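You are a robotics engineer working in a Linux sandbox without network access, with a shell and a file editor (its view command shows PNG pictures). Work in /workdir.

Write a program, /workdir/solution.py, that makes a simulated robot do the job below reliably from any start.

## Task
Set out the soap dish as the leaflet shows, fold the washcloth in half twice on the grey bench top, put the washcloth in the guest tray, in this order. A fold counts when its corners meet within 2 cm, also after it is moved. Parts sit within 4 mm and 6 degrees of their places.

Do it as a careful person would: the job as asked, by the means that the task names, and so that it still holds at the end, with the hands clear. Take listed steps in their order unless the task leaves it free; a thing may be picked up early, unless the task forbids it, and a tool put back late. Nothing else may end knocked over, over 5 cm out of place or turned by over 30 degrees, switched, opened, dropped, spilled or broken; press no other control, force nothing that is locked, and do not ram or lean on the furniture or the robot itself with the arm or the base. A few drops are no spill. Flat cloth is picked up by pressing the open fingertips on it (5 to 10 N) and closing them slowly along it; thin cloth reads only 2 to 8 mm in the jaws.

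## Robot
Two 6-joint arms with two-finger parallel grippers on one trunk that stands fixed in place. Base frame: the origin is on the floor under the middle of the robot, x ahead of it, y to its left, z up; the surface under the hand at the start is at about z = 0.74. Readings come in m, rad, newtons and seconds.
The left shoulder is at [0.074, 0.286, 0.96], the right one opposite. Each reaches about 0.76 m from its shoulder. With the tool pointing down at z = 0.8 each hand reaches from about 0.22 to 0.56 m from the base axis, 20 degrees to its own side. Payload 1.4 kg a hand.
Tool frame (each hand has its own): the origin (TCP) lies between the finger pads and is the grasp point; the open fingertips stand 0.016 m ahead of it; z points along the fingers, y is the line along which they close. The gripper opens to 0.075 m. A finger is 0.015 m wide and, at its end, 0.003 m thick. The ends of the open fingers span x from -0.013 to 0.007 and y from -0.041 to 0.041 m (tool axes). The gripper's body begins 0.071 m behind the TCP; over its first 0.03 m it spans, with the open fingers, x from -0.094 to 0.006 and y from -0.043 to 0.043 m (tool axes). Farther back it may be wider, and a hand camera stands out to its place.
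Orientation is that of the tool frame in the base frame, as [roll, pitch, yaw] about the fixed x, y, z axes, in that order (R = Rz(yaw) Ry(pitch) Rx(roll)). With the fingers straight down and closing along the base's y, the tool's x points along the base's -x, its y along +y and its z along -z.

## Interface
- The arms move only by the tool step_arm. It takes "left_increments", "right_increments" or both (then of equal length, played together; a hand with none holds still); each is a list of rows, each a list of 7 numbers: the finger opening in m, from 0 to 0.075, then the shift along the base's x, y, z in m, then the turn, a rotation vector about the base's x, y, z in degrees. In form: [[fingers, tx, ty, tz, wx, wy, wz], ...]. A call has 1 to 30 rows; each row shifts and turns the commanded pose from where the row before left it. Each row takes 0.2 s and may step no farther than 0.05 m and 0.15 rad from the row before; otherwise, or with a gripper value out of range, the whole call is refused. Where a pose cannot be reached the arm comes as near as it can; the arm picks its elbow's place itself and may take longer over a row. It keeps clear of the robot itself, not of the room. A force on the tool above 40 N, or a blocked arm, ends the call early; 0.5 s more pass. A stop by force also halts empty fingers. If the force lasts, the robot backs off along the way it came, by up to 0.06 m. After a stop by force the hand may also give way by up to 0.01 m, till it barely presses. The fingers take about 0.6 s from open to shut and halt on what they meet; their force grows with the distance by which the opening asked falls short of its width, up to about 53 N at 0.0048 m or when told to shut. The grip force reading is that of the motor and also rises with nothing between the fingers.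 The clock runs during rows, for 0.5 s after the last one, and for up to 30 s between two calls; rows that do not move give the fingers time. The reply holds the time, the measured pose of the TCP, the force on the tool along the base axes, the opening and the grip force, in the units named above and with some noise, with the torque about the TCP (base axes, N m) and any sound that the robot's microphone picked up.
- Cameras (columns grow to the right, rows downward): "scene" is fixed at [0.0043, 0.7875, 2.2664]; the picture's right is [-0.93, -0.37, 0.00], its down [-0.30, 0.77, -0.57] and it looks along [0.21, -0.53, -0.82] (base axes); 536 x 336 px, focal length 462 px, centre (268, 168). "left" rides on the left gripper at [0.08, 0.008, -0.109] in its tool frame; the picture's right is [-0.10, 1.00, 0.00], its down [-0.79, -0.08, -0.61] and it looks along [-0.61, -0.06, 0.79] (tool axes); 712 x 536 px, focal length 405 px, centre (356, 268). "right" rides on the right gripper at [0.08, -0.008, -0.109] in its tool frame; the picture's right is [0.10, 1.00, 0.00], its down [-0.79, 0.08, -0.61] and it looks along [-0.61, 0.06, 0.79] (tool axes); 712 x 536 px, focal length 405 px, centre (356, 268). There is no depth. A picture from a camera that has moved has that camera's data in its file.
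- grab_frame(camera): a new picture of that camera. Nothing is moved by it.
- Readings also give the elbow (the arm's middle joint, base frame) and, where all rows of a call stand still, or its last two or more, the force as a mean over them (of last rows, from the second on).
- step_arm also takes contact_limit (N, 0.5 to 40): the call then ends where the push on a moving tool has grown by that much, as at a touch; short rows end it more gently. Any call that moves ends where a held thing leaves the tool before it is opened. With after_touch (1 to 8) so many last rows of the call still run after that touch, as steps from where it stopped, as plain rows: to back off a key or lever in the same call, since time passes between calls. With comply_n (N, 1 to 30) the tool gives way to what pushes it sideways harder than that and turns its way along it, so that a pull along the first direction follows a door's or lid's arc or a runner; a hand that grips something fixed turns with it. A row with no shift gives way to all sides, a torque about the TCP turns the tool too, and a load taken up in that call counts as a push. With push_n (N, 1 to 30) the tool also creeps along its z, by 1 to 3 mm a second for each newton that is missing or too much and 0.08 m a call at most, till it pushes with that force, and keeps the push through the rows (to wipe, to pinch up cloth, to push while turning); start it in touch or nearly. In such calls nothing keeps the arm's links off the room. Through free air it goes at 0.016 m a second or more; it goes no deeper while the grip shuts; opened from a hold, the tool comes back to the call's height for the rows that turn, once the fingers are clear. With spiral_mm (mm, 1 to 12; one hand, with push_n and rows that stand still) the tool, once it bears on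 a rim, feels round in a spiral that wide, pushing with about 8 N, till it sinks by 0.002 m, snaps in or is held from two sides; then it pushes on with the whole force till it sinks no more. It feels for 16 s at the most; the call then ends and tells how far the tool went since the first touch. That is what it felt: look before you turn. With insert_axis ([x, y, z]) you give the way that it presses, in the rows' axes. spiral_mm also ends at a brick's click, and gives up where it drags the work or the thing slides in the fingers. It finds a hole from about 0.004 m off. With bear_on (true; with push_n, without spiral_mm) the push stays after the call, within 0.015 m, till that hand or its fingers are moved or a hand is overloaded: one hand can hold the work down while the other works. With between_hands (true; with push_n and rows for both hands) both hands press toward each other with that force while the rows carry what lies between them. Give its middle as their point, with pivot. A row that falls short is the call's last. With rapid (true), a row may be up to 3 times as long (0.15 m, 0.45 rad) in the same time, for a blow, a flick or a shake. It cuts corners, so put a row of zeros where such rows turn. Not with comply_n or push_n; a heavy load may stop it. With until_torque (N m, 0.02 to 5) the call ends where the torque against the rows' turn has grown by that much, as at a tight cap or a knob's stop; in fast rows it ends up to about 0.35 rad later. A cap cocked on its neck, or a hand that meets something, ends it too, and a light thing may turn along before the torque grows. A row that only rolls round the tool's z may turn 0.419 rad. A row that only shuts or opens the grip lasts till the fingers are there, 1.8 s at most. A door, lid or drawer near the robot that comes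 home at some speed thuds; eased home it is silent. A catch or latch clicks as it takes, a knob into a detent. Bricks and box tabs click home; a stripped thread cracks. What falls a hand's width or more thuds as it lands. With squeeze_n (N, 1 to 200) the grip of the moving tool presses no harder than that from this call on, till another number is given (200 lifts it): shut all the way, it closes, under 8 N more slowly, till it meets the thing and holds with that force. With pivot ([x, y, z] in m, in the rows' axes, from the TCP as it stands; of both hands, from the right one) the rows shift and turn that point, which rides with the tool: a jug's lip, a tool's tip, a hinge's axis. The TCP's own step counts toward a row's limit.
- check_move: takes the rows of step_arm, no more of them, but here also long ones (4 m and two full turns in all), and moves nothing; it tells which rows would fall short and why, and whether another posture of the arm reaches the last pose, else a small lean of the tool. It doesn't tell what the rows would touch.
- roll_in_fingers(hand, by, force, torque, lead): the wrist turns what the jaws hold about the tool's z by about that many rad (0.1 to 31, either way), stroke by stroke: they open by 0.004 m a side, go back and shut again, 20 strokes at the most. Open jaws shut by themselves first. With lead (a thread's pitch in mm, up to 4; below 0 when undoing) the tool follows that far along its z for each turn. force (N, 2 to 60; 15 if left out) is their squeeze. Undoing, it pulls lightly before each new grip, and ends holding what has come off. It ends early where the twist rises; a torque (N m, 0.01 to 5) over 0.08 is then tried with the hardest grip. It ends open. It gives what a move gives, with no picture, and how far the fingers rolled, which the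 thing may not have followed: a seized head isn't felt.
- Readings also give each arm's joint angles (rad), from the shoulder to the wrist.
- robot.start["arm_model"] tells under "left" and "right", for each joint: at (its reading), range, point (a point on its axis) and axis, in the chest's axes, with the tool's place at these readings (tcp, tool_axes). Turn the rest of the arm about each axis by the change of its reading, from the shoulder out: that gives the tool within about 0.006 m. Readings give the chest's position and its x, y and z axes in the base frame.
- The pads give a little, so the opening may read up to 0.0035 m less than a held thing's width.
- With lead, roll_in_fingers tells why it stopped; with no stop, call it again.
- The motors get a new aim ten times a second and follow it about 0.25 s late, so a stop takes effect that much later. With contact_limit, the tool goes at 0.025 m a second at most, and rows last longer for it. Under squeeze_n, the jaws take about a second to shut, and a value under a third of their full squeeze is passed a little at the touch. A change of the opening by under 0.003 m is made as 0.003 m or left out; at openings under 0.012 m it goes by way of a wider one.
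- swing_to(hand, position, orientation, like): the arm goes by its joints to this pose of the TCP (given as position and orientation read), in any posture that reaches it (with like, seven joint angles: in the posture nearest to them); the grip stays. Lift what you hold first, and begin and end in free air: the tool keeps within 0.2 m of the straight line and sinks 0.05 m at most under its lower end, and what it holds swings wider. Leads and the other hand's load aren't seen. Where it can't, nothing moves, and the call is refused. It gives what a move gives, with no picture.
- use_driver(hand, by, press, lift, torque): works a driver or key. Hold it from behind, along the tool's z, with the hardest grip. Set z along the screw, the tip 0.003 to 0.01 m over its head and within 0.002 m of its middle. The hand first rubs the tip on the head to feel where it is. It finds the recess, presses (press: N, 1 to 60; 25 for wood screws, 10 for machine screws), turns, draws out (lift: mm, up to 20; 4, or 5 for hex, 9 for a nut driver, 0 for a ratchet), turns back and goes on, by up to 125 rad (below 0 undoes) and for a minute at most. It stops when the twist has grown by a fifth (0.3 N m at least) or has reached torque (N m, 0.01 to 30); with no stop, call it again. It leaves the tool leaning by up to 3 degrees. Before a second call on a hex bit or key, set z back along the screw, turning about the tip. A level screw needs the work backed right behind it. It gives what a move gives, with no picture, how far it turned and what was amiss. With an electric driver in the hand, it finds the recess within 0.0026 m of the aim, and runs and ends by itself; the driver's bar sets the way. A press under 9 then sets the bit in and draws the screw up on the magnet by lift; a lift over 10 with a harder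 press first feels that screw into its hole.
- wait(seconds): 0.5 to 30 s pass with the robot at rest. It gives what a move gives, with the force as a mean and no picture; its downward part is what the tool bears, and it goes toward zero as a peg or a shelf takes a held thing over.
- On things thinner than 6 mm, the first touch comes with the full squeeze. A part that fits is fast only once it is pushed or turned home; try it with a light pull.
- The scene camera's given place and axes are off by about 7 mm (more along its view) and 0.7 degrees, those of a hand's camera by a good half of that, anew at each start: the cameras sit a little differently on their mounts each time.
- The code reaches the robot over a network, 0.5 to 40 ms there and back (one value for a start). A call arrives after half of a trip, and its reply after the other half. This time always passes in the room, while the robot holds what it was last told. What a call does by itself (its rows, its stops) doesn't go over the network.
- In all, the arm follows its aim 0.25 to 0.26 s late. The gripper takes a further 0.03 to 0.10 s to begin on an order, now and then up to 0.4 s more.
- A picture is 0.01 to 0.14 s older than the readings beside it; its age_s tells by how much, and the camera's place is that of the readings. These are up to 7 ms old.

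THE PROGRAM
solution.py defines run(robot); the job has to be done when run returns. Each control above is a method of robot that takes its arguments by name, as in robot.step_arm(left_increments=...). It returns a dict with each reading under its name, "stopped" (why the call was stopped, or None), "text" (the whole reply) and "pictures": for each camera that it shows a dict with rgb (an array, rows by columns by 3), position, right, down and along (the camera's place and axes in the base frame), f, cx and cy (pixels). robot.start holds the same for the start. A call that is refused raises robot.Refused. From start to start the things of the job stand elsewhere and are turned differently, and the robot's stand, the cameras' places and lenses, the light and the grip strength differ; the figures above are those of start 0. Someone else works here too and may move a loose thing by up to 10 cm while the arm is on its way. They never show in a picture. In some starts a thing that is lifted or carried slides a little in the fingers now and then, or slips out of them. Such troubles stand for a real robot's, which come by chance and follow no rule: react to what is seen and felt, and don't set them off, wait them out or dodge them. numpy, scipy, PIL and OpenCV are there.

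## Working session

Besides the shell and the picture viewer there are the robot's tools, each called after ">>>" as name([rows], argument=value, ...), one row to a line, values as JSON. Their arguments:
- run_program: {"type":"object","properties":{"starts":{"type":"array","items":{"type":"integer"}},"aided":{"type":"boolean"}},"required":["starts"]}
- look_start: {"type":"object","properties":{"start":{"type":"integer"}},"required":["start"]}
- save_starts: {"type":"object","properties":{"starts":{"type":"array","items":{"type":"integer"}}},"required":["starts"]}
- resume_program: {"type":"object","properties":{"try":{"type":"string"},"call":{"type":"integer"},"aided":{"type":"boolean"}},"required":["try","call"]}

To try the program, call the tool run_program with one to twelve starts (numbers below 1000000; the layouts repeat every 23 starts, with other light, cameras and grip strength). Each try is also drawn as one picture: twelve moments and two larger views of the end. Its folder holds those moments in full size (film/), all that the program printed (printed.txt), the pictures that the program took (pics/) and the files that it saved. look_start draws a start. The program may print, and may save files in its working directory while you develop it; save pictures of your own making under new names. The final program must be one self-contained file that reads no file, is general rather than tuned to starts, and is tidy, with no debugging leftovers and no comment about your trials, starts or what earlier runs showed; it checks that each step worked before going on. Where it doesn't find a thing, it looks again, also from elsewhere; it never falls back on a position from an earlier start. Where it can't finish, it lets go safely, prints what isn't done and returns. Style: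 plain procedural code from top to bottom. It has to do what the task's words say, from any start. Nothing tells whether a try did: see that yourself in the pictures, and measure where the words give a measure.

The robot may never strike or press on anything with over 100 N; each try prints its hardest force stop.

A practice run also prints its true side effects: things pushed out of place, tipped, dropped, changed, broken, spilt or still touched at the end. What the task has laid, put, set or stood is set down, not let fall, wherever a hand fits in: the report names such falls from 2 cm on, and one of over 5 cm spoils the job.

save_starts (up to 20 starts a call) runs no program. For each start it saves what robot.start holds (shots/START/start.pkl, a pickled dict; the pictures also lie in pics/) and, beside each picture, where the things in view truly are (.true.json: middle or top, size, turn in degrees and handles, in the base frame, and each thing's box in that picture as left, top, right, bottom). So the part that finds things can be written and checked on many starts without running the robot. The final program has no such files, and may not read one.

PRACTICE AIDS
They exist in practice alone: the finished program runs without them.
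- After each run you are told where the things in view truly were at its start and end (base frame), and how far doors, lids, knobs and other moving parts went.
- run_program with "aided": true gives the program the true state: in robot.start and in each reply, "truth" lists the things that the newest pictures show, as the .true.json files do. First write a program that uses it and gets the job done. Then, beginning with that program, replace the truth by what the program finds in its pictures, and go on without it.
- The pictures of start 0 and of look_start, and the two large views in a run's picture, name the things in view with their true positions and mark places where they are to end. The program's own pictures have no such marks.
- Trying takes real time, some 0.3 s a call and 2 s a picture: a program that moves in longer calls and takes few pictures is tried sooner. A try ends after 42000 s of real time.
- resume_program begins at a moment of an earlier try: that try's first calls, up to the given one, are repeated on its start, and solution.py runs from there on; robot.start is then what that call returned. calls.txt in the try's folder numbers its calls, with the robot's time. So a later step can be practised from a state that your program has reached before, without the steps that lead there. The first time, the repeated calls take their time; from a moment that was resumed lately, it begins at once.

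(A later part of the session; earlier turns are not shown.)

>>> run_program(starts=[0,1,2,4,6,8,13,14,15,17,20,22], aided=true)

```text
start 0: the program ran to its end; ended at 577 s after 390 calls; force stops 0; side effects: none; picture: runs/016_start0/film.png
truly, at the start (base frame, m): guest tray middle [0.485, -0.297, 0.753], turned -57.0 degrees; soap dish middle [0.413, 0.224, 0.749], turned -151.0 degrees; slatted soap rest middle [0.559, -0.079, 0.751], turned -10.0 degrees; soap bar middle [0.637, 0.025, 0.753], turned 18.0 degrees; washcloth middle [0.409, 0.01, 0.758], its own corners [[0.441, 0.012, 0.743], [0.488, -0.087, 0.743], [0.267, 0.005, 0.746], [0.412, 0.153, 0.744]], 43% lying open; grey bench top top [0.585, -0.45, 0.74], turned -90.0 degrees; guest tray top [0.453, -0.319, 0.745], turned -57.0 degrees; long peg middle [0.505, -0.517, 0.783], turned -90.0 degrees; long peg middle [0.505, -0.565, 0.783], turned -90.0 degrees; long peg middle [0.565, -0.541, 0.783], turned -90.0 degrees; long peg block middle [0.535, -0.565, 0.75], turned -90.0 degrees
truly, at the end (base frame, m): guest tray middle [0.482, -0.298, 0.753], turned -57.0 degrees; soap dish middle [0.565, -0.244, 0.754], turned -57.0 degrees; slatted soap rest middle [0.565, -0.243, 0.76], turned -57.0 degrees; soap bar middle [0.564, -0.244, 0.784], turned -57.0 degrees; washcloth middle [0.409, 0.01, 0.758], its own corners [[0.441, 0.012, 0.743], [0.488, -0.087, 0.743], [0.267, 0.005, 0.746], [0.412, 0.153, 0.744]], 43% lying open; grey bench top top [0.585, -0.45, 0.74], turned -90.0 degrees
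dish True rest True soap True dish [-0. -1.  0.] 0 0; rest [-1. -0.  0.] 0 0; soap [-1. -2.  0.] 0 0; 
variant A T S S: no corners

start 1: the program ran to its end; ended at 795 s after 467 calls; force stops 0; side effects: none; picture: runs/016_start1/film.png
truly, at the start (base frame, m): guest tray middle [0.504, -0.363, 0.753], turned 90.0 degrees; soap dish middle [0.483, 0.172, 0.749], turned -166.0 degrees; slatted soap rest middle [0.633, 0.049, 0.751], turned -159.0 degrees; soap bar middle [0.607, -0.176, 0.753], turned -124.0 degrees; washcloth middle [0.459, -0.04, 0.758], its own corners [[0.491, -0.038, 0.743], [0.538, -0.137, 0.743], [0.317, -0.045, 0.746], [0.462, 0.103, 0.744]], 43% lying open; grey bench top top [0.635, -0.5, 0.74], turned -90.0 degrees; guest tray top [0.543, -0.363, 0.745], turned 90.0 degrees; long peg middle [0.555, -0.567, 0.783], turned -90.0 degrees
truly, at the end (base frame, m): guest tray middle [0.504, -0.363, 0.753], turned 90.0 degrees; soap dish middle [0.403, -0.363, 0.754], turned 90.0 degrees; slatted soap rest middle [0.403, -0.362, 0.76], turned 90.0 degrees; soap bar middle [0.405, -0.365, 0.784], turned 91.0 degrees; washcloth middle [0.483, -0.077, 0.755], its own corners [[0.472, -0.016, 0.743], [0.588, -0.127, 0.743], [0.348, -0.085, 0.755], [0.507, -0.173, 0.791]], 35% lying open; guest tray top [0.543, -0.363, 0.745], turned 90.0 degrees
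dish True rest True soap True dish [0. 1. 0.] 0 0; rest [1. 1. 0.] 0 0; soap [-2. -1.  0.] 1 0; 
variant A W S S: open 0.38 open 0.32 open 0.35

start 2: the program ran to its end; ended at 2008 s after 1194 calls; force stops 0; side effects: none; picture: runs/016_start2/film.png
truly, at the start (base frame, m): guest tray middle [0.524, -0.28, 0.753], turned -116.0 degrees; soap dish middle [0.332, 0.191, 0.749], turned 78.0 degrees; slatted soap rest middle [0.609, -0.006, 0.751], turned 148.0 degrees; soap bar middle [0.545, 0.12, 0.753], turned -90.0 degrees; washcloth middle [0.459, 0.01, 0.758], its own corners [[0.491, 0.012, 0.743], [0.538, -0.087, 0.743], [0.317, 0.005, 0.746], [0.462, 0.153, 0.744]], 43% lying open; grey bench top top [0.635, -0.45, 0.74], turned -90.0 degrees; guest tray top [0.489, -0.263, 0.745], turned -116.0 degrees
truly, at the end (base frame, m): guest tray middle [0.469, -0.265, 0.753], turned -119.0 degrees; soap dish middle [0.557, -0.314, 0.754], turned 61.0 degrees; slatted soap rest middle [0.593, -0.332, 0.756], turned -119.0 degrees; soap bar middle [0.555, -0.32, 0.77], turned -119.0 degrees; washcloth middle [0.449, 0.132, 0.752], its own corners [[0.505, 0.173, 0.746], [0.507, 0.226, 0.744], [0.507, 0.219, 0.75], [0.527, 0.163, 0.743]], 31% lying open; grey bench top top [0.635, -0.45, 0.74], turned -90.0 degrees; guest tray top [0.435, -0.246, 0.745], turned -119.0 degrees; peg deck middle [0.4, -0.645, 0.762], turned -90.0 degrees; long peg middle [0.555, -0.517, 0.783], turned -90.0 degrees; long peg middle [0.555, -0.565, 0.783], turned -90.0 degrees; long peg middle [0.555, -0.613, 0.783], turned -90.0 degrees
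dish True rest False soap False dish [0. 1. 0.] 0 0; rest [-2. 41. -9.] 0 13; soap [  6.   2. -22.] 0 90; 
variant A E I S: open 0.44 open 0.99 half 27 quarter 66 moved 66 tray 66

start 4: the program ran to its end; ended at 1879 s after 1210 calls; force stops 0; side effects: guest rack is still touched; picture: runs/016_start4/film.png
truly, at the start (base frame, m): guest tray middle [0.5, -0.292, 0.753], turned 78.0 degrees; soap dish middle [0.566, -0.043, 0.749], turned 47.0 degrees; slatted soap rest middle [0.664, 0.23, 0.751], turned -94.0 degrees; soap bar middle [0.306, 0.276, 0.753], turned -106.0 degrees; washcloth middle [0.392, 0.045, 0.757], its own corners [[0.406, 0.042, 0.743], [0.469, -0.05, 0.743], [0.249, 0.06, 0.747], [0.407, 0.176, 0.744]], 44% lying open; grey bench top top [0.585, -0.4, 0.74], turned -90.0 degrees; guest tray top [0.538, -0.3, 0.745], turned 78.0 degrees; long peg middle [0.505, -0.467, 0.783], turned -90.0 degrees
truly, at the end (base frame, m): guest tray middle [0.515, -0.294, 0.753], turned 79.0 degrees; soap dish middle [0.418, -0.274, 0.754], turned 79.0 degrees; slatted soap rest middle [0.28, 0.372, 0.972], turned -70.0 degrees; soap bar middle [0.305, 0.272, 0.753], turned -106.0 degrees; washcloth middle [0.392, 0.045, 0.757], its own corners [[0.406, 0.042, 0.743], [0.469, -0.05, 0.743], [0.249, 0.06, 0.747], [0.407, 0.176, 0.744]], 44% lying open; guest tray top [0.554, -0.301, 0.745], turned 79.0 degrees
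dish False rest False soap False dish [ 1. -1.  0.] 0 0; rest [610. 258. 210.] 33 25; soap [516. 214. -31.] -5 0; 
variant A T I S: no corners

start 6: the program ran to its end; ended at 997 s after 555 calls; force stops 0; side effects: guest rack on the floor; picture: runs/016_start6/film.png
truly, at the start (base frame, m): guest tray middle [0.505, -0.268, 0.753], turned -175.0 degrees; soap dish middle [0.364, 0.247, 0.749], turned -97.0 degrees; slatted soap rest middle [0.587, 0.1, 0.751], turned 71.0 degrees; soap bar middle [0.491, 0.258, 0.753], turned -36.0 degrees; washcloth middle [0.451, 0.018, 0.758], its own corners [[0.475, 0.025, 0.743], [0.539, -0.063, 0.743], [0.318, 0.022, 0.743], [0.462, 0.163, 0.744]], 44% lying open; grey bench top top [0.635, -0.4, 0.74], turned -90.0 degrees; guest tray top [0.502, -0.229, 0.745], turned -175.0 degrees
truly, at the end (base frame, m): guest tray middle [0.505, -0.268, 0.753], turned -175.0 degrees; soap dish middle [0.514, -0.368, 0.754], turned -175.0 degrees; soap bar middle [0.491, 0.258, 0.753], turned -36.0 degrees; washcloth middle [0.443, 0.043, 0.745], its own corners [[0.575, 0.176, 0.743], [0.575, -0.101, 0.743], [0.307, -0.045, 0.743], [0.306, 0.181, 0.746]], 89% lying open; grey bench top top [0.635, -0.4, 0.74], turned -90.0 degrees; guest tray top [0.502, -0.229, 0.745], turned -175.0 degrees
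dish True rest False soap False dish [-0.  0.  0.] 0 0; rest [  17. -668.   50.] 64 41; soap [ -32. -625.  -31.] -41 0; 
variant B W O S: open 0.45 open 0.91 open 0.89

start 8: the program ran to its end; ended at 885 s after 601 calls; force stops 0; side effects: none; picture: runs/016_start8/film.png
truly, at the start (base frame, m): guest tray middle [0.404, -0.291, 0.753], turned 91.0 degrees; soap dish middle [0.255, 0.217, 0.749], turned -97.0 degrees; slatted soap rest middle [0.556, 0.152, 0.751], turned 147.0 degrees; soap bar middle [0.391, 0.212, 0.753], turned 51.0 degrees; washcloth middle [0.359, 0.01, 0.758], its own corners [[0.391, 0.012, 0.743], [0.438, -0.087, 0.743], [0.217, 0.005, 0.746], [0.362, 0.154, 0.744]], 43% lying open; grey bench top top [0.535, -0.45, 0.74], turned -90.0 degrees; guest tray top [0.443, -0.29, 0.745], turned 91.0 degrees; guest tray leaflet middle [0.689, -0.219, 0.873], turned -95.0 degrees; long peg middle [0.455, -0.517, 0.783], turned -90.0 degrees
truly, at the end (base frame, m): guest tray middle [0.401, -0.292, 0.753], turned 91.0 degrees; soap dish middle [0.3, -0.295, 0.754], turned -89.0 degrees; slatted soap rest middle [0.299, -0.295, 0.76], turned 90.0 degrees; soap bar middle [0.3, -0.296, 0.784], turned 92.0 degrees; washcloth middle [0.359, 0.017, 0.758], its own corners [[0.394, 0.015, 0.743], [0.437, -0.086, 0.744], [0.217, 0.005, 0.746], [0.35, 0.183, 0.743]], 46% lying open; guest tray top [0.44, -0.292, 0.745], turned 91.0 degrees
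dish True rest True soap True dish [-1.  1.  0.] 0 0; rest [-1.  2.  0.] -1 0; soap [-2.  1.  0.] 1 0; 
variant A E S S: open 0.44 open 0.46 open 0.46

start 13: the program ran to its end; ended at 1139 s after 883 calls; force stops 0; side effects: none; picture: runs/016_start13/film.png
truly, at the start (base frame, m): guest tray middle [0.446, -0.351, 0.753], turned -129.0 degrees; soap dish middle [0.563, -0.041, 0.749], turned 91.0 degrees; slatted soap rest middle [0.458, 0.155, 0.751], turned -73.0 degrees; soap bar middle [0.315, 0.186, 0.753], turned -113.0 degrees; washcloth middle [0.395, -0.042, 0.76], its own corners [[0.412, -0.041, 0.743], [0.473, -0.129, 0.743], [0.262, -0.039, 0.743], [0.401, 0.1, 0.744]], 37% lying open; grey bench top top [0.585, -0.5, 0.74], turned -90.0 degrees; guest tray top [0.416, -0.326, 0.745], turned -129.0 degrees
truly, at the end (base frame, m): guest tray middle [0.423, -0.347, 0.753], turned -130.0 degrees; soap dish middle [0.506, -0.417, 0.759], turned 50.0 degrees; slatted soap rest middle [0.503, -0.417, 0.764], turned -131.0 degrees; soap bar middle [0.508, -0.419, 0.789], turned -131.0 degrees; washcloth middle [0.45, -0.082, 0.752], its own corners [[0.418, -0.096, 0.743], [0.526, -0.173, 0.743], [0.264, -0.102, 0.758], [0.474, -0.109, 0.743]], 39% lying open; grey bench top top [0.585, -0.5, 0.74], turned -90.0 degrees; guest tray top [0.393, -0.322, 0.745], turned -130.0 degrees
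dish True rest True soap True dish [0. 9. 0.] 0 9; rest [2. 6. 0.] -1 9; soap [ 1. 11.  2.] -1 9; 
variant A T O S: open 0.38 open 0.41 open 0.39

start 14: the program crashed; ended at 695 s after 400 calls; force stops 0; side effects: none; picture: runs/016_start14/film.png
truly, at the start (base frame, m): guest tray middle [0.504, -0.275, 0.753], turned 107.0 degrees; soap dish middle [0.595, 0.124, 0.749], turned -88.0 degrees; slatted soap rest middle [0.472, 0.2, 0.751], turned 160.0 degrees; soap bar middle [0.607, -0.031, 0.753], turned -177.0 degrees; washcloth middle [0.439, -0.006, 0.759], its own corners [[0.461, -0.001, 0.743], [0.522, -0.101, 0.743], [0.325, 0.009, 0.743], [0.47, 0.132, 0.744]], 39% lying open; grey bench top top [0.635, -0.45, 0.74], turned -90.0 degrees; guest tray top [0.541, -0.264, 0.745], turned 107.0 degrees
truly, at the end (base frame, m): guest tray middle [0.505, -0.275, 0.753], turned 107.0 degrees; soap dish middle [0.41, -0.304, 0.754], turned 107.0 degrees; slatted soap rest middle [0.408, -0.304, 0.76], turned 108.0 degrees; soap bar middle [0.408, -0.303, 0.784], turned 108.0 degrees; washcloth middle [0.533, 0.014, 0.748], its own corners [[0.565, 0.157, 0.743], [0.557, -0.122, 0.743], [0.56, -0.123, 0.767], [0.56, 0.145, 0.766]], 45% lying open; grey bench top top [0.635, -0.45, 0.74], turned -90.0 degrees; guest tray top [0.542, -0.263, 0.745], turned 107.0 degrees; long peg middle [0.555, -0.517, 0.783], turned -90.0 degrees; peg deck middle [0.4, -0.645, 0.762], turned -90.0 degrees; long peg middle [0.555, -0.565, 0.783], turned -90.0 degrees; long peg middle [0.555, -0.613, 0.783], turned -90.0 degrees; long peg middle [0.615, -0.541, 0.783], turned -90.0 degrees; long peg block middle [0.585, -0.565, 0.75],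 turned -90.0 degrees
dish True rest True soap True dish [ 0. -1.  0.] 0 0; rest [1. 1. 0.] 1 0; soap [2. 1. 0.] 1 0; 
variant B E S S: open 0.96 half 26 Traceback (most recent call last):
  File "<frozen runpy>", line 203, in _run_module_as_main
  File "<frozen runpy>", line 88, in _run_code
  File "solution.py", line 1923, in run
    cloth_experiment(*VARIANTS[start_number() % 23])
    ~~~~~~~~~~~~~~~~^^^^^^^^^^^^^^^^^^^^^^^^^^^^^^^^
  File "solution.py", line 1882, in cloth_experiment
    if {'T': lambda b: fold_second(b), 'W': lambda b: fold_second(b, 0.065), 'E': flip_second}[f2](box): break
       ~~~~~~~~~~~~~~~~~~~~~~~~~~~~~~~~~~~~~~~~~~~~~~~~~~~~~~~~~~~~~~~~~~~~~~~~~~~~~~~~~~~~~~~~~~~^^^^^
  File "solution.py", line 1840, in flip_second
    pose = grip(box); o = hover_over(hand, pose, opening)
                          ~~~~~~~~~~^^^^^^^^^^^^^^^^^^^^^
  File "solution.py", line 1525, in hover_over
    travel(hand, raised(pose, height), 0.84)
                 ~~~~~~^^^^^^^^^^^^^^
  File "solution.py", line 76, in raised
    return pose[0] + height * UP, pose[1]
           ~~~~^^^
TypeError: 'NoneType' object is not subscriptable

start 15: the program ran to its end; ended at 957 s after 648 calls; force stops 0; side effects: none; picture: runs/016_start15/film.png
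truly, at the start (base frame, m): guest tray middle [0.509, -0.336, 0.753], turned 106.0 degrees; soap dish middle [0.381, 0.151, 0.749], turned -165.0 degrees; slatted soap rest middle [0.695, 0.081, 0.751], turned 3.0 degrees; soap bar middle [0.51, 0.141, 0.753], turned -103.0 degrees; washcloth middle [0.409, -0.04, 0.758], its own corners [[0.441, -0.038, 0.743], [0.488, -0.137, 0.743], [0.267, -0.045, 0.746], [0.412, 0.103, 0.744]], 43% lying open; grey bench top top [0.585, -0.5, 0.74], turned -90.0 degrees; guest tray top [0.547, -0.325, 0.745], turned 106.0 degrees; long peg middle [0.505, -0.567, 0.783], turned -90.0 degrees
truly, at the end (base frame, m): guest tray middle [0.509, -0.336, 0.753], turned 106.0 degrees; soap dish middle [0.413, -0.363, 0.754], turned 106.0 degrees; slatted soap rest middle [0.414, -0.363, 0.76], turned -75.0 degrees; soap bar middle [0.413, -0.364, 0.784], turned 107.0 degrees; washcloth middle [0.535, -0.334, 0.758], its own corners [[0.59, -0.26, 0.753], [0.568, -0.246, 0.748], [0.562, -0.238, 0.752], [0.562, -0.254, 0.76]], 27% lying open; grey bench top top [0.585, -0.5, 0.74], turned -90.0 degrees; guest tray top [0.547, -0.325, 0.745], turned 106.0 degrees; long peg middle [0.505, -0.567, 0.783], turned -90.0 degrees; long peg middle [0.505, -0.615, 0.783], turned -90.0 degrees; peg deck middle [0.35, -0.695, 0.762], turned -90.0 degrees; long peg middle [0.565, -0.591, 0.783], turned -90.0 degrees; long peg middle [0.505, -0.663, 0.783], turned -90.0 degrees; long peg block middle [0.535, -0.615, 0.75], turned -90.0 degrees
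dish True rest True soap True dish [ 1. -0.  0.] 0 0; rest [ 0. -1.  0.] -1 0; soap [-0. -0.  0.] 1 0; 
variant A W I S: open 0.44 open 0.98 half 15 quarter 63 moved 21 tray 36

start 17: the program ran to its end; ended at 801 s after 575 calls; force stops 0; side effects: none; picture: runs/016_start17/film.png
truly, at the start (base frame, m): guest tray middle [0.492, -0.37, 0.753], turned -91.0 degrees; soap dish middle [0.441, 0.167, 0.749], turned -65.0 degrees; slatted soap rest middle [0.622, -0.036, 0.751], turned -60.0 degrees; soap bar middle [0.541, 0.142, 0.753], turned -120.0 degrees; washcloth middle [0.468, -0.07, 0.758], its own corners [[0.478, -0.07, 0.743], [0.556, -0.155, 0.743], [0.337, -0.07, 0.743], [0.469, 0.077, 0.744]], 41% lying open; grey bench top top [0.635, -0.5, 0.74], turned -90.0 degrees; guest tray top [0.453, -0.369, 0.745], turned -91.0 degrees; long peg middle [0.555, -0.567, 0.783], turned -90.0 degrees
truly, at the end (base frame, m): guest tray middle [0.49, -0.368, 0.753], turned -91.0 degrees; soap dish middle [0.59, -0.37, 0.754], turned -91.0 degrees; slatted soap rest middle [0.59, -0.371, 0.76], turned -88.0 degrees; soap bar middle [0.59, -0.369, 0.784], turned -91.0 degrees; washcloth middle [0.488, -0.084, 0.752], its own corners [[0.596, -0.055, 0.743], [0.579, -0.177, 0.743], [0.316, -0.134, 0.745], [0.51, -0.04, 0.744]], 43% lying open; grey bench top top [0.635, -0.5, 0.74], turned -90.0 degrees; guest tray top [0.451, -0.368, 0.745], turned -91.0 degrees
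dish True rest True soap True dish [0. 0. 0.] 0 0; rest [1. 0. 0.] 3 0; soap [-1.  0.  0.] 0 0; 
variant A E O S: open 0.43 no corners

start 20: the program ran to its end; ended at 755 s after 489 calls; force stops 0; side effects: none; picture: runs/016_start20/film.png
truly, at the start (base frame, m): guest tray middle [0.46, -0.26, 0.753], turned 97.0 degrees; soap dish middle [0.532, 0.089, 0.749], turned 16.0 degrees; slatted soap rest middle [0.552, -0.031, 0.751], turned -6.0 degrees; soap bar middle [0.342, 0.22, 0.753], turned 156.0 degrees; washcloth middle [0.353, -0.015, 0.758], its own corners [[0.371, -0.018, 0.743], [0.431, -0.115, 0.743], [0.242, -0.006, 0.744], [0.361, 0.119, 0.744]], 39% lying open; grey bench top top [0.535, -0.45, 0.74], turned -90.0 degrees; guest tray top [0.498, -0.255, 0.745], turned 97.0 degrees
truly, at the end (base frame, m): guest tray middle [0.451, -0.261, 0.753], turned 97.0 degrees; soap dish middle [0.352, -0.274, 0.754], turned -83.0 degrees; slatted soap rest middle [0.352, -0.275, 0.76], turned -83.0 degrees; soap bar middle [0.352, -0.274, 0.784], turned 98.0 degrees; washcloth middle [0.435, 0.031, 0.753], its own corners [[0.411, 0.033, 0.743], [0.518, -0.113, 0.743], [0.291, 0.029, 0.751], [0.523, 0.165, 0.743]], 49% lying open; grey bench top top [0.535, -0.45, 0.74], turned -90.0 degrees; guest tray top [0.49, -0.256, 0.745], turned 97.0 degrees
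dish True rest True soap True dish [-1. -0.  0.] 0 0; rest [-2. -0.  0.] 0 0; soap [-1. -0.  0.] 1 0; 
variant B T S S: open 0.39 open 0.4 open 0.49

start 22: the program ran to its end; ended at 1104 s after 712 calls; force stops 0; side effects: none; picture: runs/016_start22/film.png
truly, at the start (base frame, m): guest tray middle [0.526, -0.193, 0.753], turned 94.0 degrees; soap dish middle [0.627, 0.335, 0.749], turned -98.0 degrees; slatted soap rest middle [0.564, 0.102, 0.751], turned 123.0 degrees; soap bar middle [0.319, 0.311, 0.753], turned -102.0 degrees; washcloth middle [0.409, 0.11, 0.758], its own corners [[0.441, 0.112, 0.743], [0.488, 0.013, 0.743], [0.267, 0.105, 0.746], [0.412, 0.253, 0.744]], 43% lying open; grey bench top top [0.585, -0.35, 0.74], turned -90.0 degrees; guest tray top [0.565, -0.19, 0.745], turned 94.0 degrees
truly, at the end (base frame, m): guest tray middle [0.519, -0.195, 0.753], turned 94.0 degrees; soap dish middle [0.42, -0.203, 0.754], turned -86.0 degrees; slatted soap rest middle [0.404, -0.207, 0.762], turned 95.0 degrees; soap bar middle [0.421, -0.201, 0.785], turned -85.0 degrees; washcloth middle [0.409, 0.111, 0.757], its own corners [[0.442, 0.112, 0.743], [0.488, 0.013, 0.743], [0.263, 0.104, 0.747], [0.411, 0.262, 0.744]], 44% lying open; grey bench top top [0.585, -0.35, 0.74], turned -90.0 degrees; guest tray top [0.558, -0.192, 0.745], turned 94.0 degrees
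dish True rest True soap True dish [-1. -1.  0.] 0 0; rest [-4. 16.  0.] 1 6; soap [ 1. -2. -1.] 1 6; 
variant A T S I: open 0.44 open 0.44 open 0.44
```

```bash
cd /workdir && for s in 0 1 4 8 13; do echo == $s; sed -n '/CHECKPOINT parts/,$p' runs/016_start$s/dbg.txt | sed 's/np.float64//g; s/array//g' | cut -c1-330 | head -22; done
```

```text
== 0
[381] CHECKPOINT parts call 381 cpu 32.9657
[390] CLOTH heap [[441, 12, 3], [488, -87, 3], [267, 5, 6], [412, 153, 4]] d03 144 d12 239 d01 110 d23 207 d02 174 d13 252 open 0.4300 top 0.0540 w [0.0, 0.0] t 577.1000
[390] corners [([0.277, 0.007], 25, 0.0)]
[390] pairs []
== 1
[319] CHECKPOINT parts call 319 cpu 33.1505
[328] CLOTH heap [[491, -38, 3], [538, -137, 3], [317, -45, 6], [462, 103, 4]] d03 144 d12 239 d01 110 d23 207 d02 174 d13 252 open 0.4300 top 0.0540 w [0.0, 0.0] t 511.9000
[328] corners [([0.321, -0.042], 24, 0.2), ([0.465, 0.105], -116, 0.5)]
[328] pairs [(-13.0, [0.465, 0.105], [0.321, -0.042], (-1.0))]
[332] corner left {'place': ([0.4649, 0.1046, 0.74  ]), 'inwards': (-2.019014214375514), 'cost': (0.46582205162151696)} [{'place': ([0.4646, 0.1031, 0.74  ]), 'inwards': (-2.0023111550580612), 'cost': (0.33731496569857683)}]
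[337] over [([-1.9922,  3.0444, 11.3254])]
[339] pressed [([-2.5233,  3.1121,  4.3236])]
[340] closed [(([2.6564, 0.8243, 3.9381]), 0.0027)]
[341] STOP stopped in row 5 (left hand): the held thing left the tool; the commanded pose is now the measured one ["left joints allow a turn about the tool's z of: [0.524, -3.665]"]
[345] corner left {'place': ([0.4649, 0.1046, 0.74  ]), 'inwards': (-2.019014214375514), 'cost': (0.46582205162151696)} [{'place': ([0.4734, 0.1061, 0.74  ]), 'inwards': (-2.0778801127181405), 'cost': (0.00043866613062283616)}]
[350] over [([-1.9492, -1.0685, 10.9497])]
[352] pressed [([-3.9511, -0.5298,  4.5544])]
[353] closed [(([-0.7949, -1.9346,  4.1741]), 0.003)]
[355] STOP stopped in row 6 (left hand): the held thing left the tool; the commanded pose is now the measured one ["left joints allow a turn about the tool's z of: [1.047, -3.142]"]
[356] STOP None ['right hand out of reach, approached as far as the arm can: row 17 (row 17: the arm would meet the other arm; short by 0.008 m and 0.017 rad)', "right joints allow a turn about the tool's z of: [1.745, 0.0]"]
[359] corner right {'place': ([ 0.3214, -0.0419,  0.74  ]), 'inwards': (0.41621261019638356), 'cost': (0.23243754580311768)} [{'place': ([ 0.3231, -0.0432,  0.74  ]), 'inwards': (0.4243297670356509), 'cost': (0.14089606284080863)}]
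[363] over [([ 1.0092,  0.4747, 11.3616])]
[365] STOP None ['right hand out of reach, approached as far as the arm can: row 1 (row 1: the arm would meet the other arm; short by 0.006 m and 0.017 rad)', "right joints allow a turn about the tool's z of: [1.745, -2.443]"]
[365] pressed [([ 0.198 , -0.6086,  4.0867])]
[366] closed [(([ 0.173 , -0.6201,  3.9563]), 0.0046)]
[369] stretched [ 0.0023  0.2405 -0.0127]
[371] CLOTH hanging [[500, -18, 3], [625, -181, 39], [575, -112, 289], [625, -128, 25]] d03 168 d12 264 d01 209 d23 269 d02 310 d13 55 open 0.1600 top 0.2890 w [0.0, 0.0019] t 585.2000
== 4
[1201] CHECKPOINT parts call 1201 cpu 70.6159
[1210] CLOTH heap [[406, 42, 3], [469, -50, 3], [249, 60, 7], [407, 176, 4]] d03 134 d12 246 d01 112 d23 196 d02 158 d13 234 open 0.4400 top 0.0510 w [0.0086, 0.0] t 1878.3000
[1210] corners []
[1210] pairs []
== 8
[448] CHECKPOINT parts call 448 cpu 34.2604
[465] CLOTH heap [[391, 12, 3], [438, -87, 3], [217, 5, 6], [362, 154, 4]] d03 145 d12 239 d01 110 d23 208 d02 174 d13 253 open 0.4300 top 0.0540 w [0.0, 0.0] t 634.0000
[465] corners [([0.22, 0.01], 24, 0.0), ([0.363, 0.159], -114, 0.2)]
[465] pairs [(-13.5, [0.363, 0.159], [0.22, 0.01], (-1.0))]
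[469] corner left {'place': ([0.3629, 0.1586, 0.74  ]), 'inwards': (-1.9919544454726386), 'cost': (0.22877973440937333)} [{'place': ([0.3641, 0.1569, 0.74  ]), 'inwards': (-1.996484972758935), 'cost': (0.23226037380168954)}]
[474] over [([ 1.4773,  0.7432, 11.8168])]
[476] pressed [([-1.2623,  1.5838,  3.4744])]
[477] closed [(([-0.456 ,  1.8816,  3.2341]), 0.0037)]
[478] STOP stopped in row 5 (left hand): the held thing left the tool; the commanded pose is now the measured one ["left joints allow a turn about the tool's z of: [0.524, -3.665]"]
[481] corner left {'place': ([0.3629, 0.1586, 0.74  ]), 'inwards': (-1.9919544454726386), 'cost': (0.22877973440937333)} [{'place': ([0.3651, 0.1639, 0.74  ]), 'inwards': (-1.9855881048766832), 'cost': (0.00288874002186584)}]
[486] over [([-2.6353, -0.1147, 11.1837])]
[488] pressed [([-4.8927,  0.6588,  3.8258])]
[489] closed [(([-1.6869, -0.3083,  3.8027]), 0.0044)]
[490] STOP stopped in row 4 (left hand): the held thing left the tool; the commanded pose is now the measured one ["left joints allow a turn about the tool's z of: [0.524, -3.665]"]
[499] BOX flat (0.3613 0.0391 0.7400 | -27.7) size [210. 168.] stray 30 gaps [14. 12. 47.  8.] corners [[212, 26], [441, -100], [462, 70], [330, 160]]
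[500] CLOTH flat [[391, 12, 3], [438, -87, 3], [217, 5, 6], [363, 163, 4]] d03 154 d12 239 d01 110 d23 215 d02 174 d13 261 open 0.4400 top 0.0540 w [0.0, 0.0] t 700.6000
[500] corners [([0.222, 0.009], 25, 0.1), ([0.439, -0.088], 126, 5.3), ([0.364, 0.168], -112, 0.1)]
[500] pairs [(-9.2, [0.222, 0.009], [0.439, -0.088], (-1.0)), (-12.0, [0.364, 0.168], [0.222, 0.009], (-1.0)), (-7.1, [0.364, 0.168], [0.439, -0.088], (1.0))]
[504] corner left {'place': ([0.3639, 0.1679, 0.74  ]), 'inwards': (-1.9555878041071066), 'cost': (0.10011950082295279)} [{'place': ([0.3645, 0.166 , 0.74  ]), 'inwards': (-1.9798860926685062), 'cost': (0.11557653218682216)}]
[506] over [([ 0.1599,  0.0064, 11.6246])]
[508] pressed [([-0.9823, -0.3725,  3.5556])]
[509] closed [(([-5.1419,  1.782 ,  3.1656]), 0.0051)]
== 13
[757] CHECKPOINT parts call 757 cpu 41.9700
[766] CLOTH heap [[412, -41, 3], [473, -129, 3], [262, -39, 3], [401, 100, 4]] d03 141 d12 229 d01 107 d23 197 d02 150 d13 240 open 0.3700 top 0.0560 w [0.0, 0.0] t 902.1000
[766] corners [([0.393, 0.103], -123, 0.5), ([0.341, 0.089], -36, 3.8), ([0.255, -0.035], 7, 1.0)]
[766] pairs [(-11.6, [0.393, 0.103], [0.255, -0.035], (-1.0)), (-5.4, [0.341, 0.089], [0.255, -0.035], (-1.0))]
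[771] corner left {'place': ([0.3929, 0.1031, 0.74  ]), 'inwards': (-2.143967596228359), 'cost': (0.4612473976145536)} [{'place': ([0.3966, 0.1018, 0.74  ]), 'inwards': (-2.1338336909646776), 'cost': (0.15190614654497225)}]
[772] over [([-0.3674,  1.3145, 12.0306])]
[775] pressed [([-0.9271,  1.0389,  2.9333])]
[776] closed [(([-0.3258,  1.4023,  2.8064]), 0.0034)]
[777] STOP stopped in row 5 (left hand): the held thing left the tool; the commanded pose is now the measured one ["left joints allow a turn about the tool's z of: [0.524, -3.665]"]
[780] corner left {'place': ([0.3929, 0.1031, 0.74  ]), 'inwards': (-2.143967596228359), 'cost': (0.4612473976145536)} [{'place': ([0.3966, 0.1078, 0.74  ]), 'inwards': (-2.1128083933119193), 'cost': (0.0012153981852118475)}]
[784] over [([-0.3993,  0.1208, 10.9572])]
[786] pressed [([-2.0737,  0.3261,  3.3255])]
[787] closed [(([-1.9589,  1.5441,  3.43  ]), 0.0034)]
[788] STOP stopped in row 4 (left hand): the held thing left the tool; the commanded pose is now the measured one ["left joints allow a turn about the tool's z of: [0.524, -3.665]"]
[797] BOX flat (0.3919 -0.0359 0.7400 | -39.9) size [204. 137.] stray 19 gaps [4. 9. 3. 4.] corners [[263, -38], [449, -150], [471, -74], [384, 118]]
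[798] CLOTH flat [[412, -41, 3], [473, -129, 3], [260, -42, 3], [398, 112, 4]] d03 154 d12 230 d01 107 d23 207 d02 152 d13 252 open 0.3800 top 0.0560 w [0.0, 0.0] t 964.5000
[798] corners [([0.39, 0.116], -116, 0.1), ([0.342, 0.095], -34, 3.7), ([0.254, -0.037], 10, 1.2)]
[798] pairs [(-10.3, [0.39, 0.116], [0.254, -0.037], (-1.0)), (-5.6, [0.342, 0.095], [0.254, -0.037], (-1.0))]
[803] corner left {'place': ([0.39  , 0.1156, 0.74  ]), 'inwards': (-2.019669251163525), 'cost': (0.05742096743927886)} [{'place': ([0.3934, 0.1122, 0.74  ]), 'inwards': (-2.074364274335886), 'cost': (0.012583552747701149)}]
[806] over [([ 0.7709, -0.5719, 12.3677])]
[809] pressed [([-1.9699,  0.2966,  2.7493])]
[810] closed [(([-3.073 ,  1.1842,  2.244 ]), 0.0047)]
```

```bash
cd /workdir && for s in 1 2 6 8 13 14 15 17 20 22; do echo == $s; sed -n '/CHECKPOINT parts/,$p' runs/016_start$s/dbg.txt | sed 's/np.float64//g; s/array//g' | grep -E "closed|STOP|CLOTH (flat|half|quarter|moved|tray)|fold . at|carry at" | sed -E 's/; the commanded.*//; s/stopped in //; s/approached as far as the arm can//; s/d03.*open/open/' | cut -c1-150 | awk '{printf "%s | ", $0} END {print ""}' | cut -c1-2300; done
```

```text
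== 1
[340] closed [(([2.6564, 0.8243, 3.9381]), 0.0027)] | [341] STOP row 5 (left hand): the held thing left the tool | [353] closed [(([-0.7949, -1.9346,  4.1741]), 0.003)] | [355] STOP row 6 (left hand): the held thing left the tool | [356] STOP None ['right hand out of reach, : row 17 (row 17: the arm would meet the other arm; short by 0.008 m and 0.017 rad)', "right joints allow a | [365] STOP None ['right hand out of reach, : row 1 (row 1: the arm would meet the other arm; short by 0.006 m and 0.017 rad)', "right joints allow a t | [366] closed [(([ 0.173 , -0.6201,  3.9563]), 0.0046)] | [392] CLOTH flat [[462, -24, 3], [565, -161, 3], [307, -112, 19], [499, -181, 51]] open 0.3800 top 0.0510 w [0.0, 0.0] t 633.5000 | [406] closed [(([3.8212, 1.6066, 6.6674]), 0.0051)] | [430] CLOTH flat [[474, -24, 3], [607, -113, 3], [378, -96, 3], [524, -170, 50]] open 0.3200 top 0.0580 w [0.0, 0.0] t 714.1000 | [441] closed [(([0.2996, 1.0981, 6.0428]), 0.0073)] | [467] CLOTH flat [[472, -16, 3], [588, -127, 3], [348, -85, 15], [507, -173, 51]] open 0.3500 top 0.0510 w [0.0, 0.0] t 795.3000 | 
== 2
[1045] closed [(([-1.7995, -0.1011,  4.1947]), 0.0036)] | [1046] STOP row 5 (left hand): the held thing left the tool | [1053] closed [(([ 2.077 , -1.6957,  3.937 ]), 0.0048)] | [1054] STOP row 5 (left hand): the held thing left the tool | [1064] CLOTH flat [[492, 16, 3], [538, -94, 3], [317, 5, 6], [466, 162, 4]] open 0.4400 top 0.0480 w [0.0, 0.0] t 1743.0000 | [1077] closed [(([ 2.2207, -1.4767,  4.0108]), 0.0042)] | [1086] closed [(([-1.9953, -0.5598,  4.0098]), 0.0056)] | [1104] CLOTH flat [[583, 193, 3], [582, -85, 3], [307, -80, 9], [311, 189, 6]] open 0.9900 top 0.0090 w [0.0, 0.0] t 1834.3000 | [1112] fold 1 at ['(0.4647 0.1696 0.7400 | 89.5)', '(0.4627 -0.0672 0.7400 | -92.0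)'] | [1121] closed [(([ 0.7133, -0.4735,  5.0779]), 0.0062), (([-1.6531, -0.886 ,  2.5065]), 0.0045)] | [1138] CLOTH half [[499, 193, 7], [516, -79, 9], [515, -92, 3], [523, 182, 3]] open 0.5100 top 0.0210 w [0.0, 0.0] t 1897.2000 | [1148] closed [(([-1.0923,  8.4625,  7.5768]), 0.0081)] | [1173] CLOTH quarter [[505, 173, 6], [507, 226, 4], [507, 219, 10], [527, 163, 3]] open 0.3100 top 0.0330 w [0.0, 0.0] t 1965.0000 | [1186] CLOTH moved [[505, 173, 6], [507, 226, 4], [507, 219, 10], [527, 163, 3]] open 0.3100 top 0.0330 w [0.0, 0.0] t 1993.0000 | [1194] CLOTH tray [[505, 173, 6], [507, 226, 4], [507, 219, 10], [527, 163, 3]] open 0.3100 top 0.0330 w [0.0, 0.0] t 2008.0000 | 
== 6
[454] closed [(([-1.8387, -0.4021,  3.9406]), 0.004)] | [455] STOP row 5 (left hand): the held thing left the tool | [467] closed [(([ 3.1839, -0.4668,  4.0152]), 0.0037)] | [468] STOP row 4 (left hand): the held thing left the tool | [478] CLOTH flat [[475, 25, 3], [539, -63, 3], [318, 22, 3], [463, 174, 4]] open 0.4500 top 0.0540 w [0.0, 0.0] t 842.7000 | [489] closed [(([ 1.5849, -0.3663,  3.1823]), 0.0053)] | [502] closed [(([-0.3607,  1.4786,  3.6248]), 0.0062)] | [520] CLOTH flat [[594, 163, 3], [574, -107, 3], [311, -55, 3], [316, 178, 7]] open 0.9100 top 0.0270 w [0.0, 0.0] t 936.1000 | [532] closed [(([-3.8721,  1.1578,  3.9279]), 0.0047)] | [533] STOP row 4 (left hand): the held thing left the tool | [544] closed [(([-2.1831, -0.6969,  4.0627]), 0.0037)] | [545] STOP row 4 (left hand): the held thing left the tool | [555] CLOTH flat [[575, 176, 3], [575, -101, 3], [307, -45, 3], [306, 181, 6]] open 0.8900 top 0.0250 w [0.0, 0.0] t 997.0000 | 
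== 8
[477] closed [(([-0.456 ,  1.8816,  3.2341]), 0.0037)] | [478] STOP row 5 (left hand): the held thing left the tool | [489] closed [(([-1.6869, -0.3083,  3.8027]), 0.0044)] | [490] STOP row 4 (left hand): the held thing left the tool | [500] CLOTH flat [[391, 12, 3], [438, -87, 3], [217, 5, 6], [363, 163, 4]] open 0.4400 top 0.0540 w [0.0, 0.0] t 700.6000 | [509] closed [(([-5.1419,  1.782 ,  3.1656]), 0.0051)] | [515] STOP None ["right hand out of reach, : row 3 (row 3: the arm would meet the robot's body; short by 0.005 m and 0.0 rad)", "right joints allow a  | [516] STOP None ["right hand out of reach, : row 1 (row 1: the arm would meet the robot's body; short by 0.017 m and 0.035 rad)", "right joints allow  | [517] STOP None ["right hand out of reach, : row 1 (row 1: the arm would meet the robot's body; short by 0.018 m and 0.035 rad)", "right joints allow  | [518] STOP None ["right hand out of reach, : row 1 (row 1: the arm would meet the robot's body; short by 0.017 m and 0.035 rad)", "right joints allow  | [519] STOP None ["right hand out of reach, : row 1 (row 1: the arm would meet the robot's body; short by 0.017 m and 0.035 rad)", "right joints allow  | [520] STOP None ["right hand out of reach, : row 1 (row 1: the arm would meet the robot's body; short by 0.019 m and 0.017 rad)", "right joints allow  | [521] STOP None ["right hand out of reach, : row 1 (row 1: the arm would meet the robot's body; short by 0.024 m and 0.052 rad)", "right joints allow  | [522] closed [(([-1.7814, -1.019 , 19.0995]), 0.0)] | [527] STOP None ["right hand out of reach, : row 3 (row 3: the arm would meet the robot's body; short by 0.005 m and 0.0 rad)", "right joints allow a  | [528] STOP None ["right hand out of reach, : row 1 (row 1: the arm would meet the robot's body; short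 by 0.015 m and 0.017 rad)", "right joints allow  | [529] STOP None ["right hand out of reach, : row 1 (row 1: the arm would meet the robot's body; short by 0.017 m and 0.017 rad)", "right joints allow  | [530] STOP None ["right hand out of reach, : row 1 (row 1: the arm would meet the robot's body; short by 0.017 m and 0.017 rad)", "right joints allow  | [531] STOP None ["right hand out of reach, : row 1 (row 1: the arm would meet the robot's body; short by 0.017 m and 0.017 rad)", "right joints al
== 13
[776] closed [(([-0.3258,  1.4023,  2.8064]), 0.0034)] | [777] STOP row 5 (left hand): the held thing left the tool | [787] closed [(([-1.9589,  1.5441,  3.43  ]), 0.0034)] | [788] STOP row 4 (left hand): the held thing left the tool | [798] CLOTH flat [[412, -41, 3], [473, -129, 3], [260, -42, 3], [398, 112, 4]] open 0.3800 top 0.0560 w [0.0, 0.0] t 964.5000 | [810] closed [(([-3.073 ,  1.1842,  2.244 ]), 0.0047)] | [811] STOP row 5 (left hand): the held thing left the tool | [822] closed [(([-1.3038,  0.5449,  2.6206]), 0.0047)] | [823] STOP row 5 (left hand): the held thing left the tool | [833] CLOTH flat [[413, -41, 3], [473, -129, 3], [258, -48, 3], [391, 121, 5]] open 0.4100 top 0.0560 w [0.0, 0.0] t 1029.7000 | [844] closed [(([1.0783, 0.4435, 2.1843]), 0.0049)] | [846] STOP row 9 (left hand): the held thing left the tool | [856] STOP None ["right hand out of reach, : row 1 (row 1: the arm would meet the robot's body; short by 0.005 m and 0.017 rad)", "right joints allow  | [857] closed [(([-2.6447, -2.9627,  2.2095]), 0.005)] | [858] STOP None ["right hand out of reach, : row 1 (row 1: the arm would meet the robot's body; short by 0.012 m and 0.017 rad)", "right joints allow  | [883] CLOTH flat [[418, -96, 3], [526, -173, 3], [264, -102, 18], [474, -109, 3]] open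 0.3900 top 0.0300 w [0.0, 0.0] t 1138.8000 | 
== 14
[311] closed [(([0.527 , 1.5569, 1.0834]), 0.0048)] | [312] STOP row 5 (left hand): the held thing left the tool | [323] closed [(([-3.8286, -0.2716,  1.4157]), 0.0042)] | [333] closed [(([ 1.4449, -3.5254,  5.99  ]), 0.0064)] | [351] CLOTH flat [[572, 160, 3], [564, -118, 3], [342, -92, 3], [296, 159, 5]] open 0.9600 top 0.0230 w [0.0, 0.0] t 585.4000 | [366] closed [(([3.1821, 0.0231, 2.3385]), 0.0042), (([4.7686, 0.5205, 5.9653]), 0.0068)] | [398] CLOTH half [[565, 157, 3], [557, -122, 3], [560, -123, 27], [560, 145, 26]] open 0.4500 top 0.0310 w [0.0, 0.0] t 689.5000 | 
== 15
[449] closed [(([-0.5185,  1.8894,  2.2861]), 0.0035)] | [450] STOP row 5 (left hand): the held thing left the tool | [459] closed [(([0.4311, 1.0277, 1.9251]), 0.0046)] | [460] STOP row 5 (left hand): the held thing left the tool | [470] CLOTH flat [[441, -38, 3], [488, -137, 3], [267, -45, 6], [416, 112, 6]] open 0.4400 top 0.0540 w [0.0, 0.0] t 630.3000 | [482] closed [(([-2.9114,  1.7768,  1.8901]), 0.0049)] | [483] STOP row 5 (left hand): the held thing left the tool | [494] closed [(([ 0.9378, -0.3427,  1.6831]), 0.0042)] | [507] STOP None ["right hand out of reach, : row 1 (row 1: the arm would meet the robot's body; short by 0.008 m and 0.017 rad)", "right joints allow  | [508] closed [(([1.6583, 3.0381, 4.9623]), 0.0049)] | [509] STOP None ["right hand out of reach, : row 1 (row 1: the arm would meet the robot's body; short by 0.012 m and 0.017 rad)", "right joints allow  | [526] CLOTH flat [[536, 150, 3], [533, -129, 3], [256, -116, 6], [263, 153, 7]] open 0.9800 top 0.0080 w [0.0, 0.0] t 742.8000 | [533] fold 1 at ['(0.4072 0.1365 0.7400 | 88.7)', '(0.4047 -0.1037 0.7400 | -92.7)'] | [541] STOP row 4 (left hand): the held thing left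 the tool | [543] STOP row 4 (right hand): the held thing left the tool | [545] closed [(([-0.9073,  2.4776,  3.0085]), 0.0056), (([ 1.0103, -1.0044,  4.5279]), 0.0053)] | [562] CLOTH half [[451, 165, 8], [470, -110, 7], [460, -120, 3], [453, 156, 3]] open 0.5200 top 0.0190 w [0.0, 0.0] t 812.4000 | [567] fold 2 at (0.4098 0.0294 0.7400 | 178.3) | [576] closed [(([-2.42  , -0.2807,  5.1268]), 0.008)] | [592] CLOTH quarter [[443, 76, 10], [459, 18, 3], [448, 75, 3], [432, 75, 9]] open 0.2700 top 0.0320 w [0.0, 0.0] t 865.2000 | [596] carry at (0.4112 -0.0422 0.7400 | -178.8) | [602] closed [(([-2.0816,  3.5622, 11.2315]), 0.0077)] | [620] CLOTH moved [[442, 74, 13], [440, 81, 3], [439, 93, 5], [429, 82, 15]] open 0.2600 top 0.0340 w [0.0, 0.0] t 913.7000 | [623] carry at (0.3903 -0.0357 0.7400 | 172.9) | [631] closed [(([-1.643 ,  6.9436, 11.7123]), 0.008)] | [648] CLOTH tray [[590, -260, 13], [568, -246, 8], [562, -238, 12], [562, -254, 20]] open 0.2700 top 0.0460 w [0.0, 0.0] t 957.1000 | 
== 17
[508] closed [(([-1.8001, -0.439 ,  1.3321]), 0.0)] | [509] STOP row 5 (left hand): the held thing left the tool | [522] closed [(([-0.9945,  0.3959, -0.2209]), 0.0048)] | [524] STOP row 5 (left hand): the held thing left the tool | [525] STOP None ['right hand out of reach, : row 15 (row 15: the arm would meet the other arm; short by 0.009 m and 0.017 rad)', "right joints allow a | [526] STOP None ['right hand out of reach, : row 1 (row 1: the arm would meet the other arm; short by 0.032 m and 0.017 rad)', "right joints allow a t | [527] STOP None ['right hand out of reach, : row 1 (row 1: the arm would meet the other arm; short by 0.031 m and 0.017 rad)', "right joints allow a t | [530] STOP None ['right hand out of reach, : row 1 (row 1: the arm would meet the other arm; short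 by 0.029 m and 0.035 rad)', "right joints allow a t | [531] STOP None ['right hand out of reach, : row 1 (row 1: the arm would meet the other arm; short by 0.037 m and 0.035 rad)', "right joints allow a t | [532] STOP None ['right hand out of reach, : row 1 (row 1: the arm would meet the other arm; short by 0.036 m and 0.035 rad)', "right joints allow a t | [533] STOP None ['right hand out of reach, : row 1 (row 1: the arm would meet the other arm; short by 0.037 m and 0.035 rad)', "right joints allow a t | [534] STOP None ['right hand out of reach, : row 1 (row 1: the arm would meet the other arm; short by 0.036 m and 0.035 rad)', "right joints allow a t | [535] STOP None ['right hand out of reach, : row 1 (row 1: the arm would meet the other arm; short by 0.019 m and 0.017 rad)', "right joints allow a t | [539] closed [(([ 12.0588, -20.9381,  91.9613]), 0.0)] | [540] STOP None ['right hand out of reach, : row 1 (row 1: the arm would meet the other arm; short by 0.013 m and 0.017 rad)', "right joints allow a t | [548] closed [(([-3.3214,  4.4435,  6.1367]), 0.0066)] | [575] CLOTH flat [[596, -55, 3], [579, -177, 3], [316, -134, 5], [510, -40, 4]] open 0.4300 top 0.0410 w [0.0, 0.0] t 800.9000 | 
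== 20
[386] STOP None ["left hand out of reach, : row 1 (row 1: the arm would meet the robot's body; short by 0.014 m and 0.017 rad)", "left joints allow a  | [387] STOP None ["left hand out of reach, : row 1 (row 1: the arm would meet the robot's body; short by 0.024 m and 0.052 rad)", "left joints allow a  | [388] closed [(([ 1.6772, -2.2947, 12.1225]), 0.0)] | [394] STOP None ["left hand out of reach, : row 1 (row 1: the arm would meet the robot's body; short by 0.011 m and 0.017 rad)", "left joints allow a  | [395] STOP None ["left hand out of reach, : row 1 (row 1: the arm would meet the robot's body; short by 0.015 m and 0.017 rad)", "left joints allow a  | [396] STOP None ["left hand out of reach, : row 1 (row 1: the arm would meet the robot's body; short by 0.015 m and 0.017 rad)", "left joints allow a  | [397] STOP None ["left hand out of reach, : row 1 (row 1: the arm would meet the robot's body; short by 0.014 m and 0.017 rad)", "left joints allow a  | [398] STOP None ["left hand out of reach, : row 1 (row 1: the arm would meet the robot's body; short by 0.019 m and 0.035 rad)", "left joints allow a  | [399] STOP None ["left hand out of reach, : row 1 (row 1: the arm would meet the robot's body; short by 0.026 m and 0.052 rad)", "left joints allow a  | [400] closed [(([ 0.5216, -2.203 , 14.3866]), 0.0)] | [411] CLOTH flat [[371, -18, 3], [431, -116, 3], [254, -25, 6], [361, 120, 4]] open 0.3900 top 0.0490 w [0.0, 0.0] t 592.9000 | [423] closed [(([-2.0594,  0.3275,  0.9899]), 0.0036)] | [424] STOP row 5 (left hand): the held thing left the tool | [435] closed [(([ 0.9294, -0.4733,  0.3051]), 0.0048)] | [436] STOP row 5 (left hand): the held thing left the tool | [446] CLOTH flat [[371, -18, 3], [431, -116, 3], [254, -25, 6], [368, 128, 7]] open 0.4000 top 0.0490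 w [0.0, 0.0] t 659.4000 | [458] closed [(([-2.218 ,  2.3217,  1.4215]), 0.0048)] | [471] closed [(([-5.5927, -3.5303,  4.4965]), 0.006)] | [489] CLOTH flat [[411, 33, 3], [518, -113, 3], [291, 29, 11], [523, 165, 3]] open 0.4900 top 0.0490 w [0.0, 0.0] t 754.4000 | 
== 22
[601] closed [(([-2.3528,  0.3691,  1.5943]), 0.0038)] | [602] STOP row 5 (left hand): the held thing left the tool | [610] closed [(([-2.9625,  0.6902,  1.3991]), 0.005)] | [611] STOP row 5 (left hand): the held thing left the tool | [629] CLOTH flat [[442, 112, 3], [488, 13, 3], [267, 105, 6], [411, 262, 4]] open 0.4400 top 0.0540 w [0.0, 0.0] t 962.6000 | [637] STOP None ["left hand out of reach, : row 1 (row 1: the arm would meet the robot's body; short by 0.005 m and 0.0 rad)", "left joints allow a tu | [638] STOP None ["left hand out of reach, : row 1 (row 1: the arm would meet the robot's body; short by 0.019 m and 0.052 rad)", "left joints allow a  | [639] closed [(([-0.3958,  0.6108,  7.8683]), 0.0)] | [644] STOP None ["left hand out of reach, : row 4 (row 4: the arm would meet the robot's body; short by 0.003 m and 0.0 rad)", "left joints allow a tu | [645] STOP None ["left hand out of reach, : row 1 (row 1: the arm would meet the robot's body; short by 0.01 m and 0.035 rad)", "left joints allow a t | [646] STOP None ["left hand out of reach, : row 1 (row 1: the arm would meet the robot's body; short by 0.01 m and 0.017 rad)", "left joints allow a t | [649] STOP None ["left hand out of reach, : row 1 (row 1: the arm would meet the robot's body; short by 0.009 m and 0.017 rad)", "left joints allow a  | [650] STOP None ["left hand out of reach, : row 1 (row 1: the arm would meet the robot's body; short by 0.02 m and 0.052 rad)", "left joints allow a t | [651] closed [(([ 3.2381, -3.2475, 11.3248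]), 0.0)] | [670] CLOTH flat [[442, 112, 3], [488, 13, 3], [263, 104, 7], [411, 262, 4]] open 0.4400 top 0.0540 w [0.0, 0.0] t 1032.9000 | [679] STOP None ["left hand out of reach, : row 1 (row 1: the arm would meet the robot's body; short by 0.005 m and 0.0 rad)", "left joints allow a tu | [680] STOP None ["left hand out of reach, : row 1 (row 1: the arm would meet the robot's body; short by 0.019 m and 0.052 rad)", "left joints allow a  | [681] closed [(([ 2.4244, -1.4279, 11.4207]), 0.0)] | [691] STOP None ["left hand out of reach, : row 1 (row 1: the arm would meet the robot's body; short by 0.005 m and 0.0 rad)", "left joints allow a tu | [692] STOP None ["left hand out of reach, : row 1 (row 1: the arm would meet the robot's body; short by 0.017 m and 0.03
```

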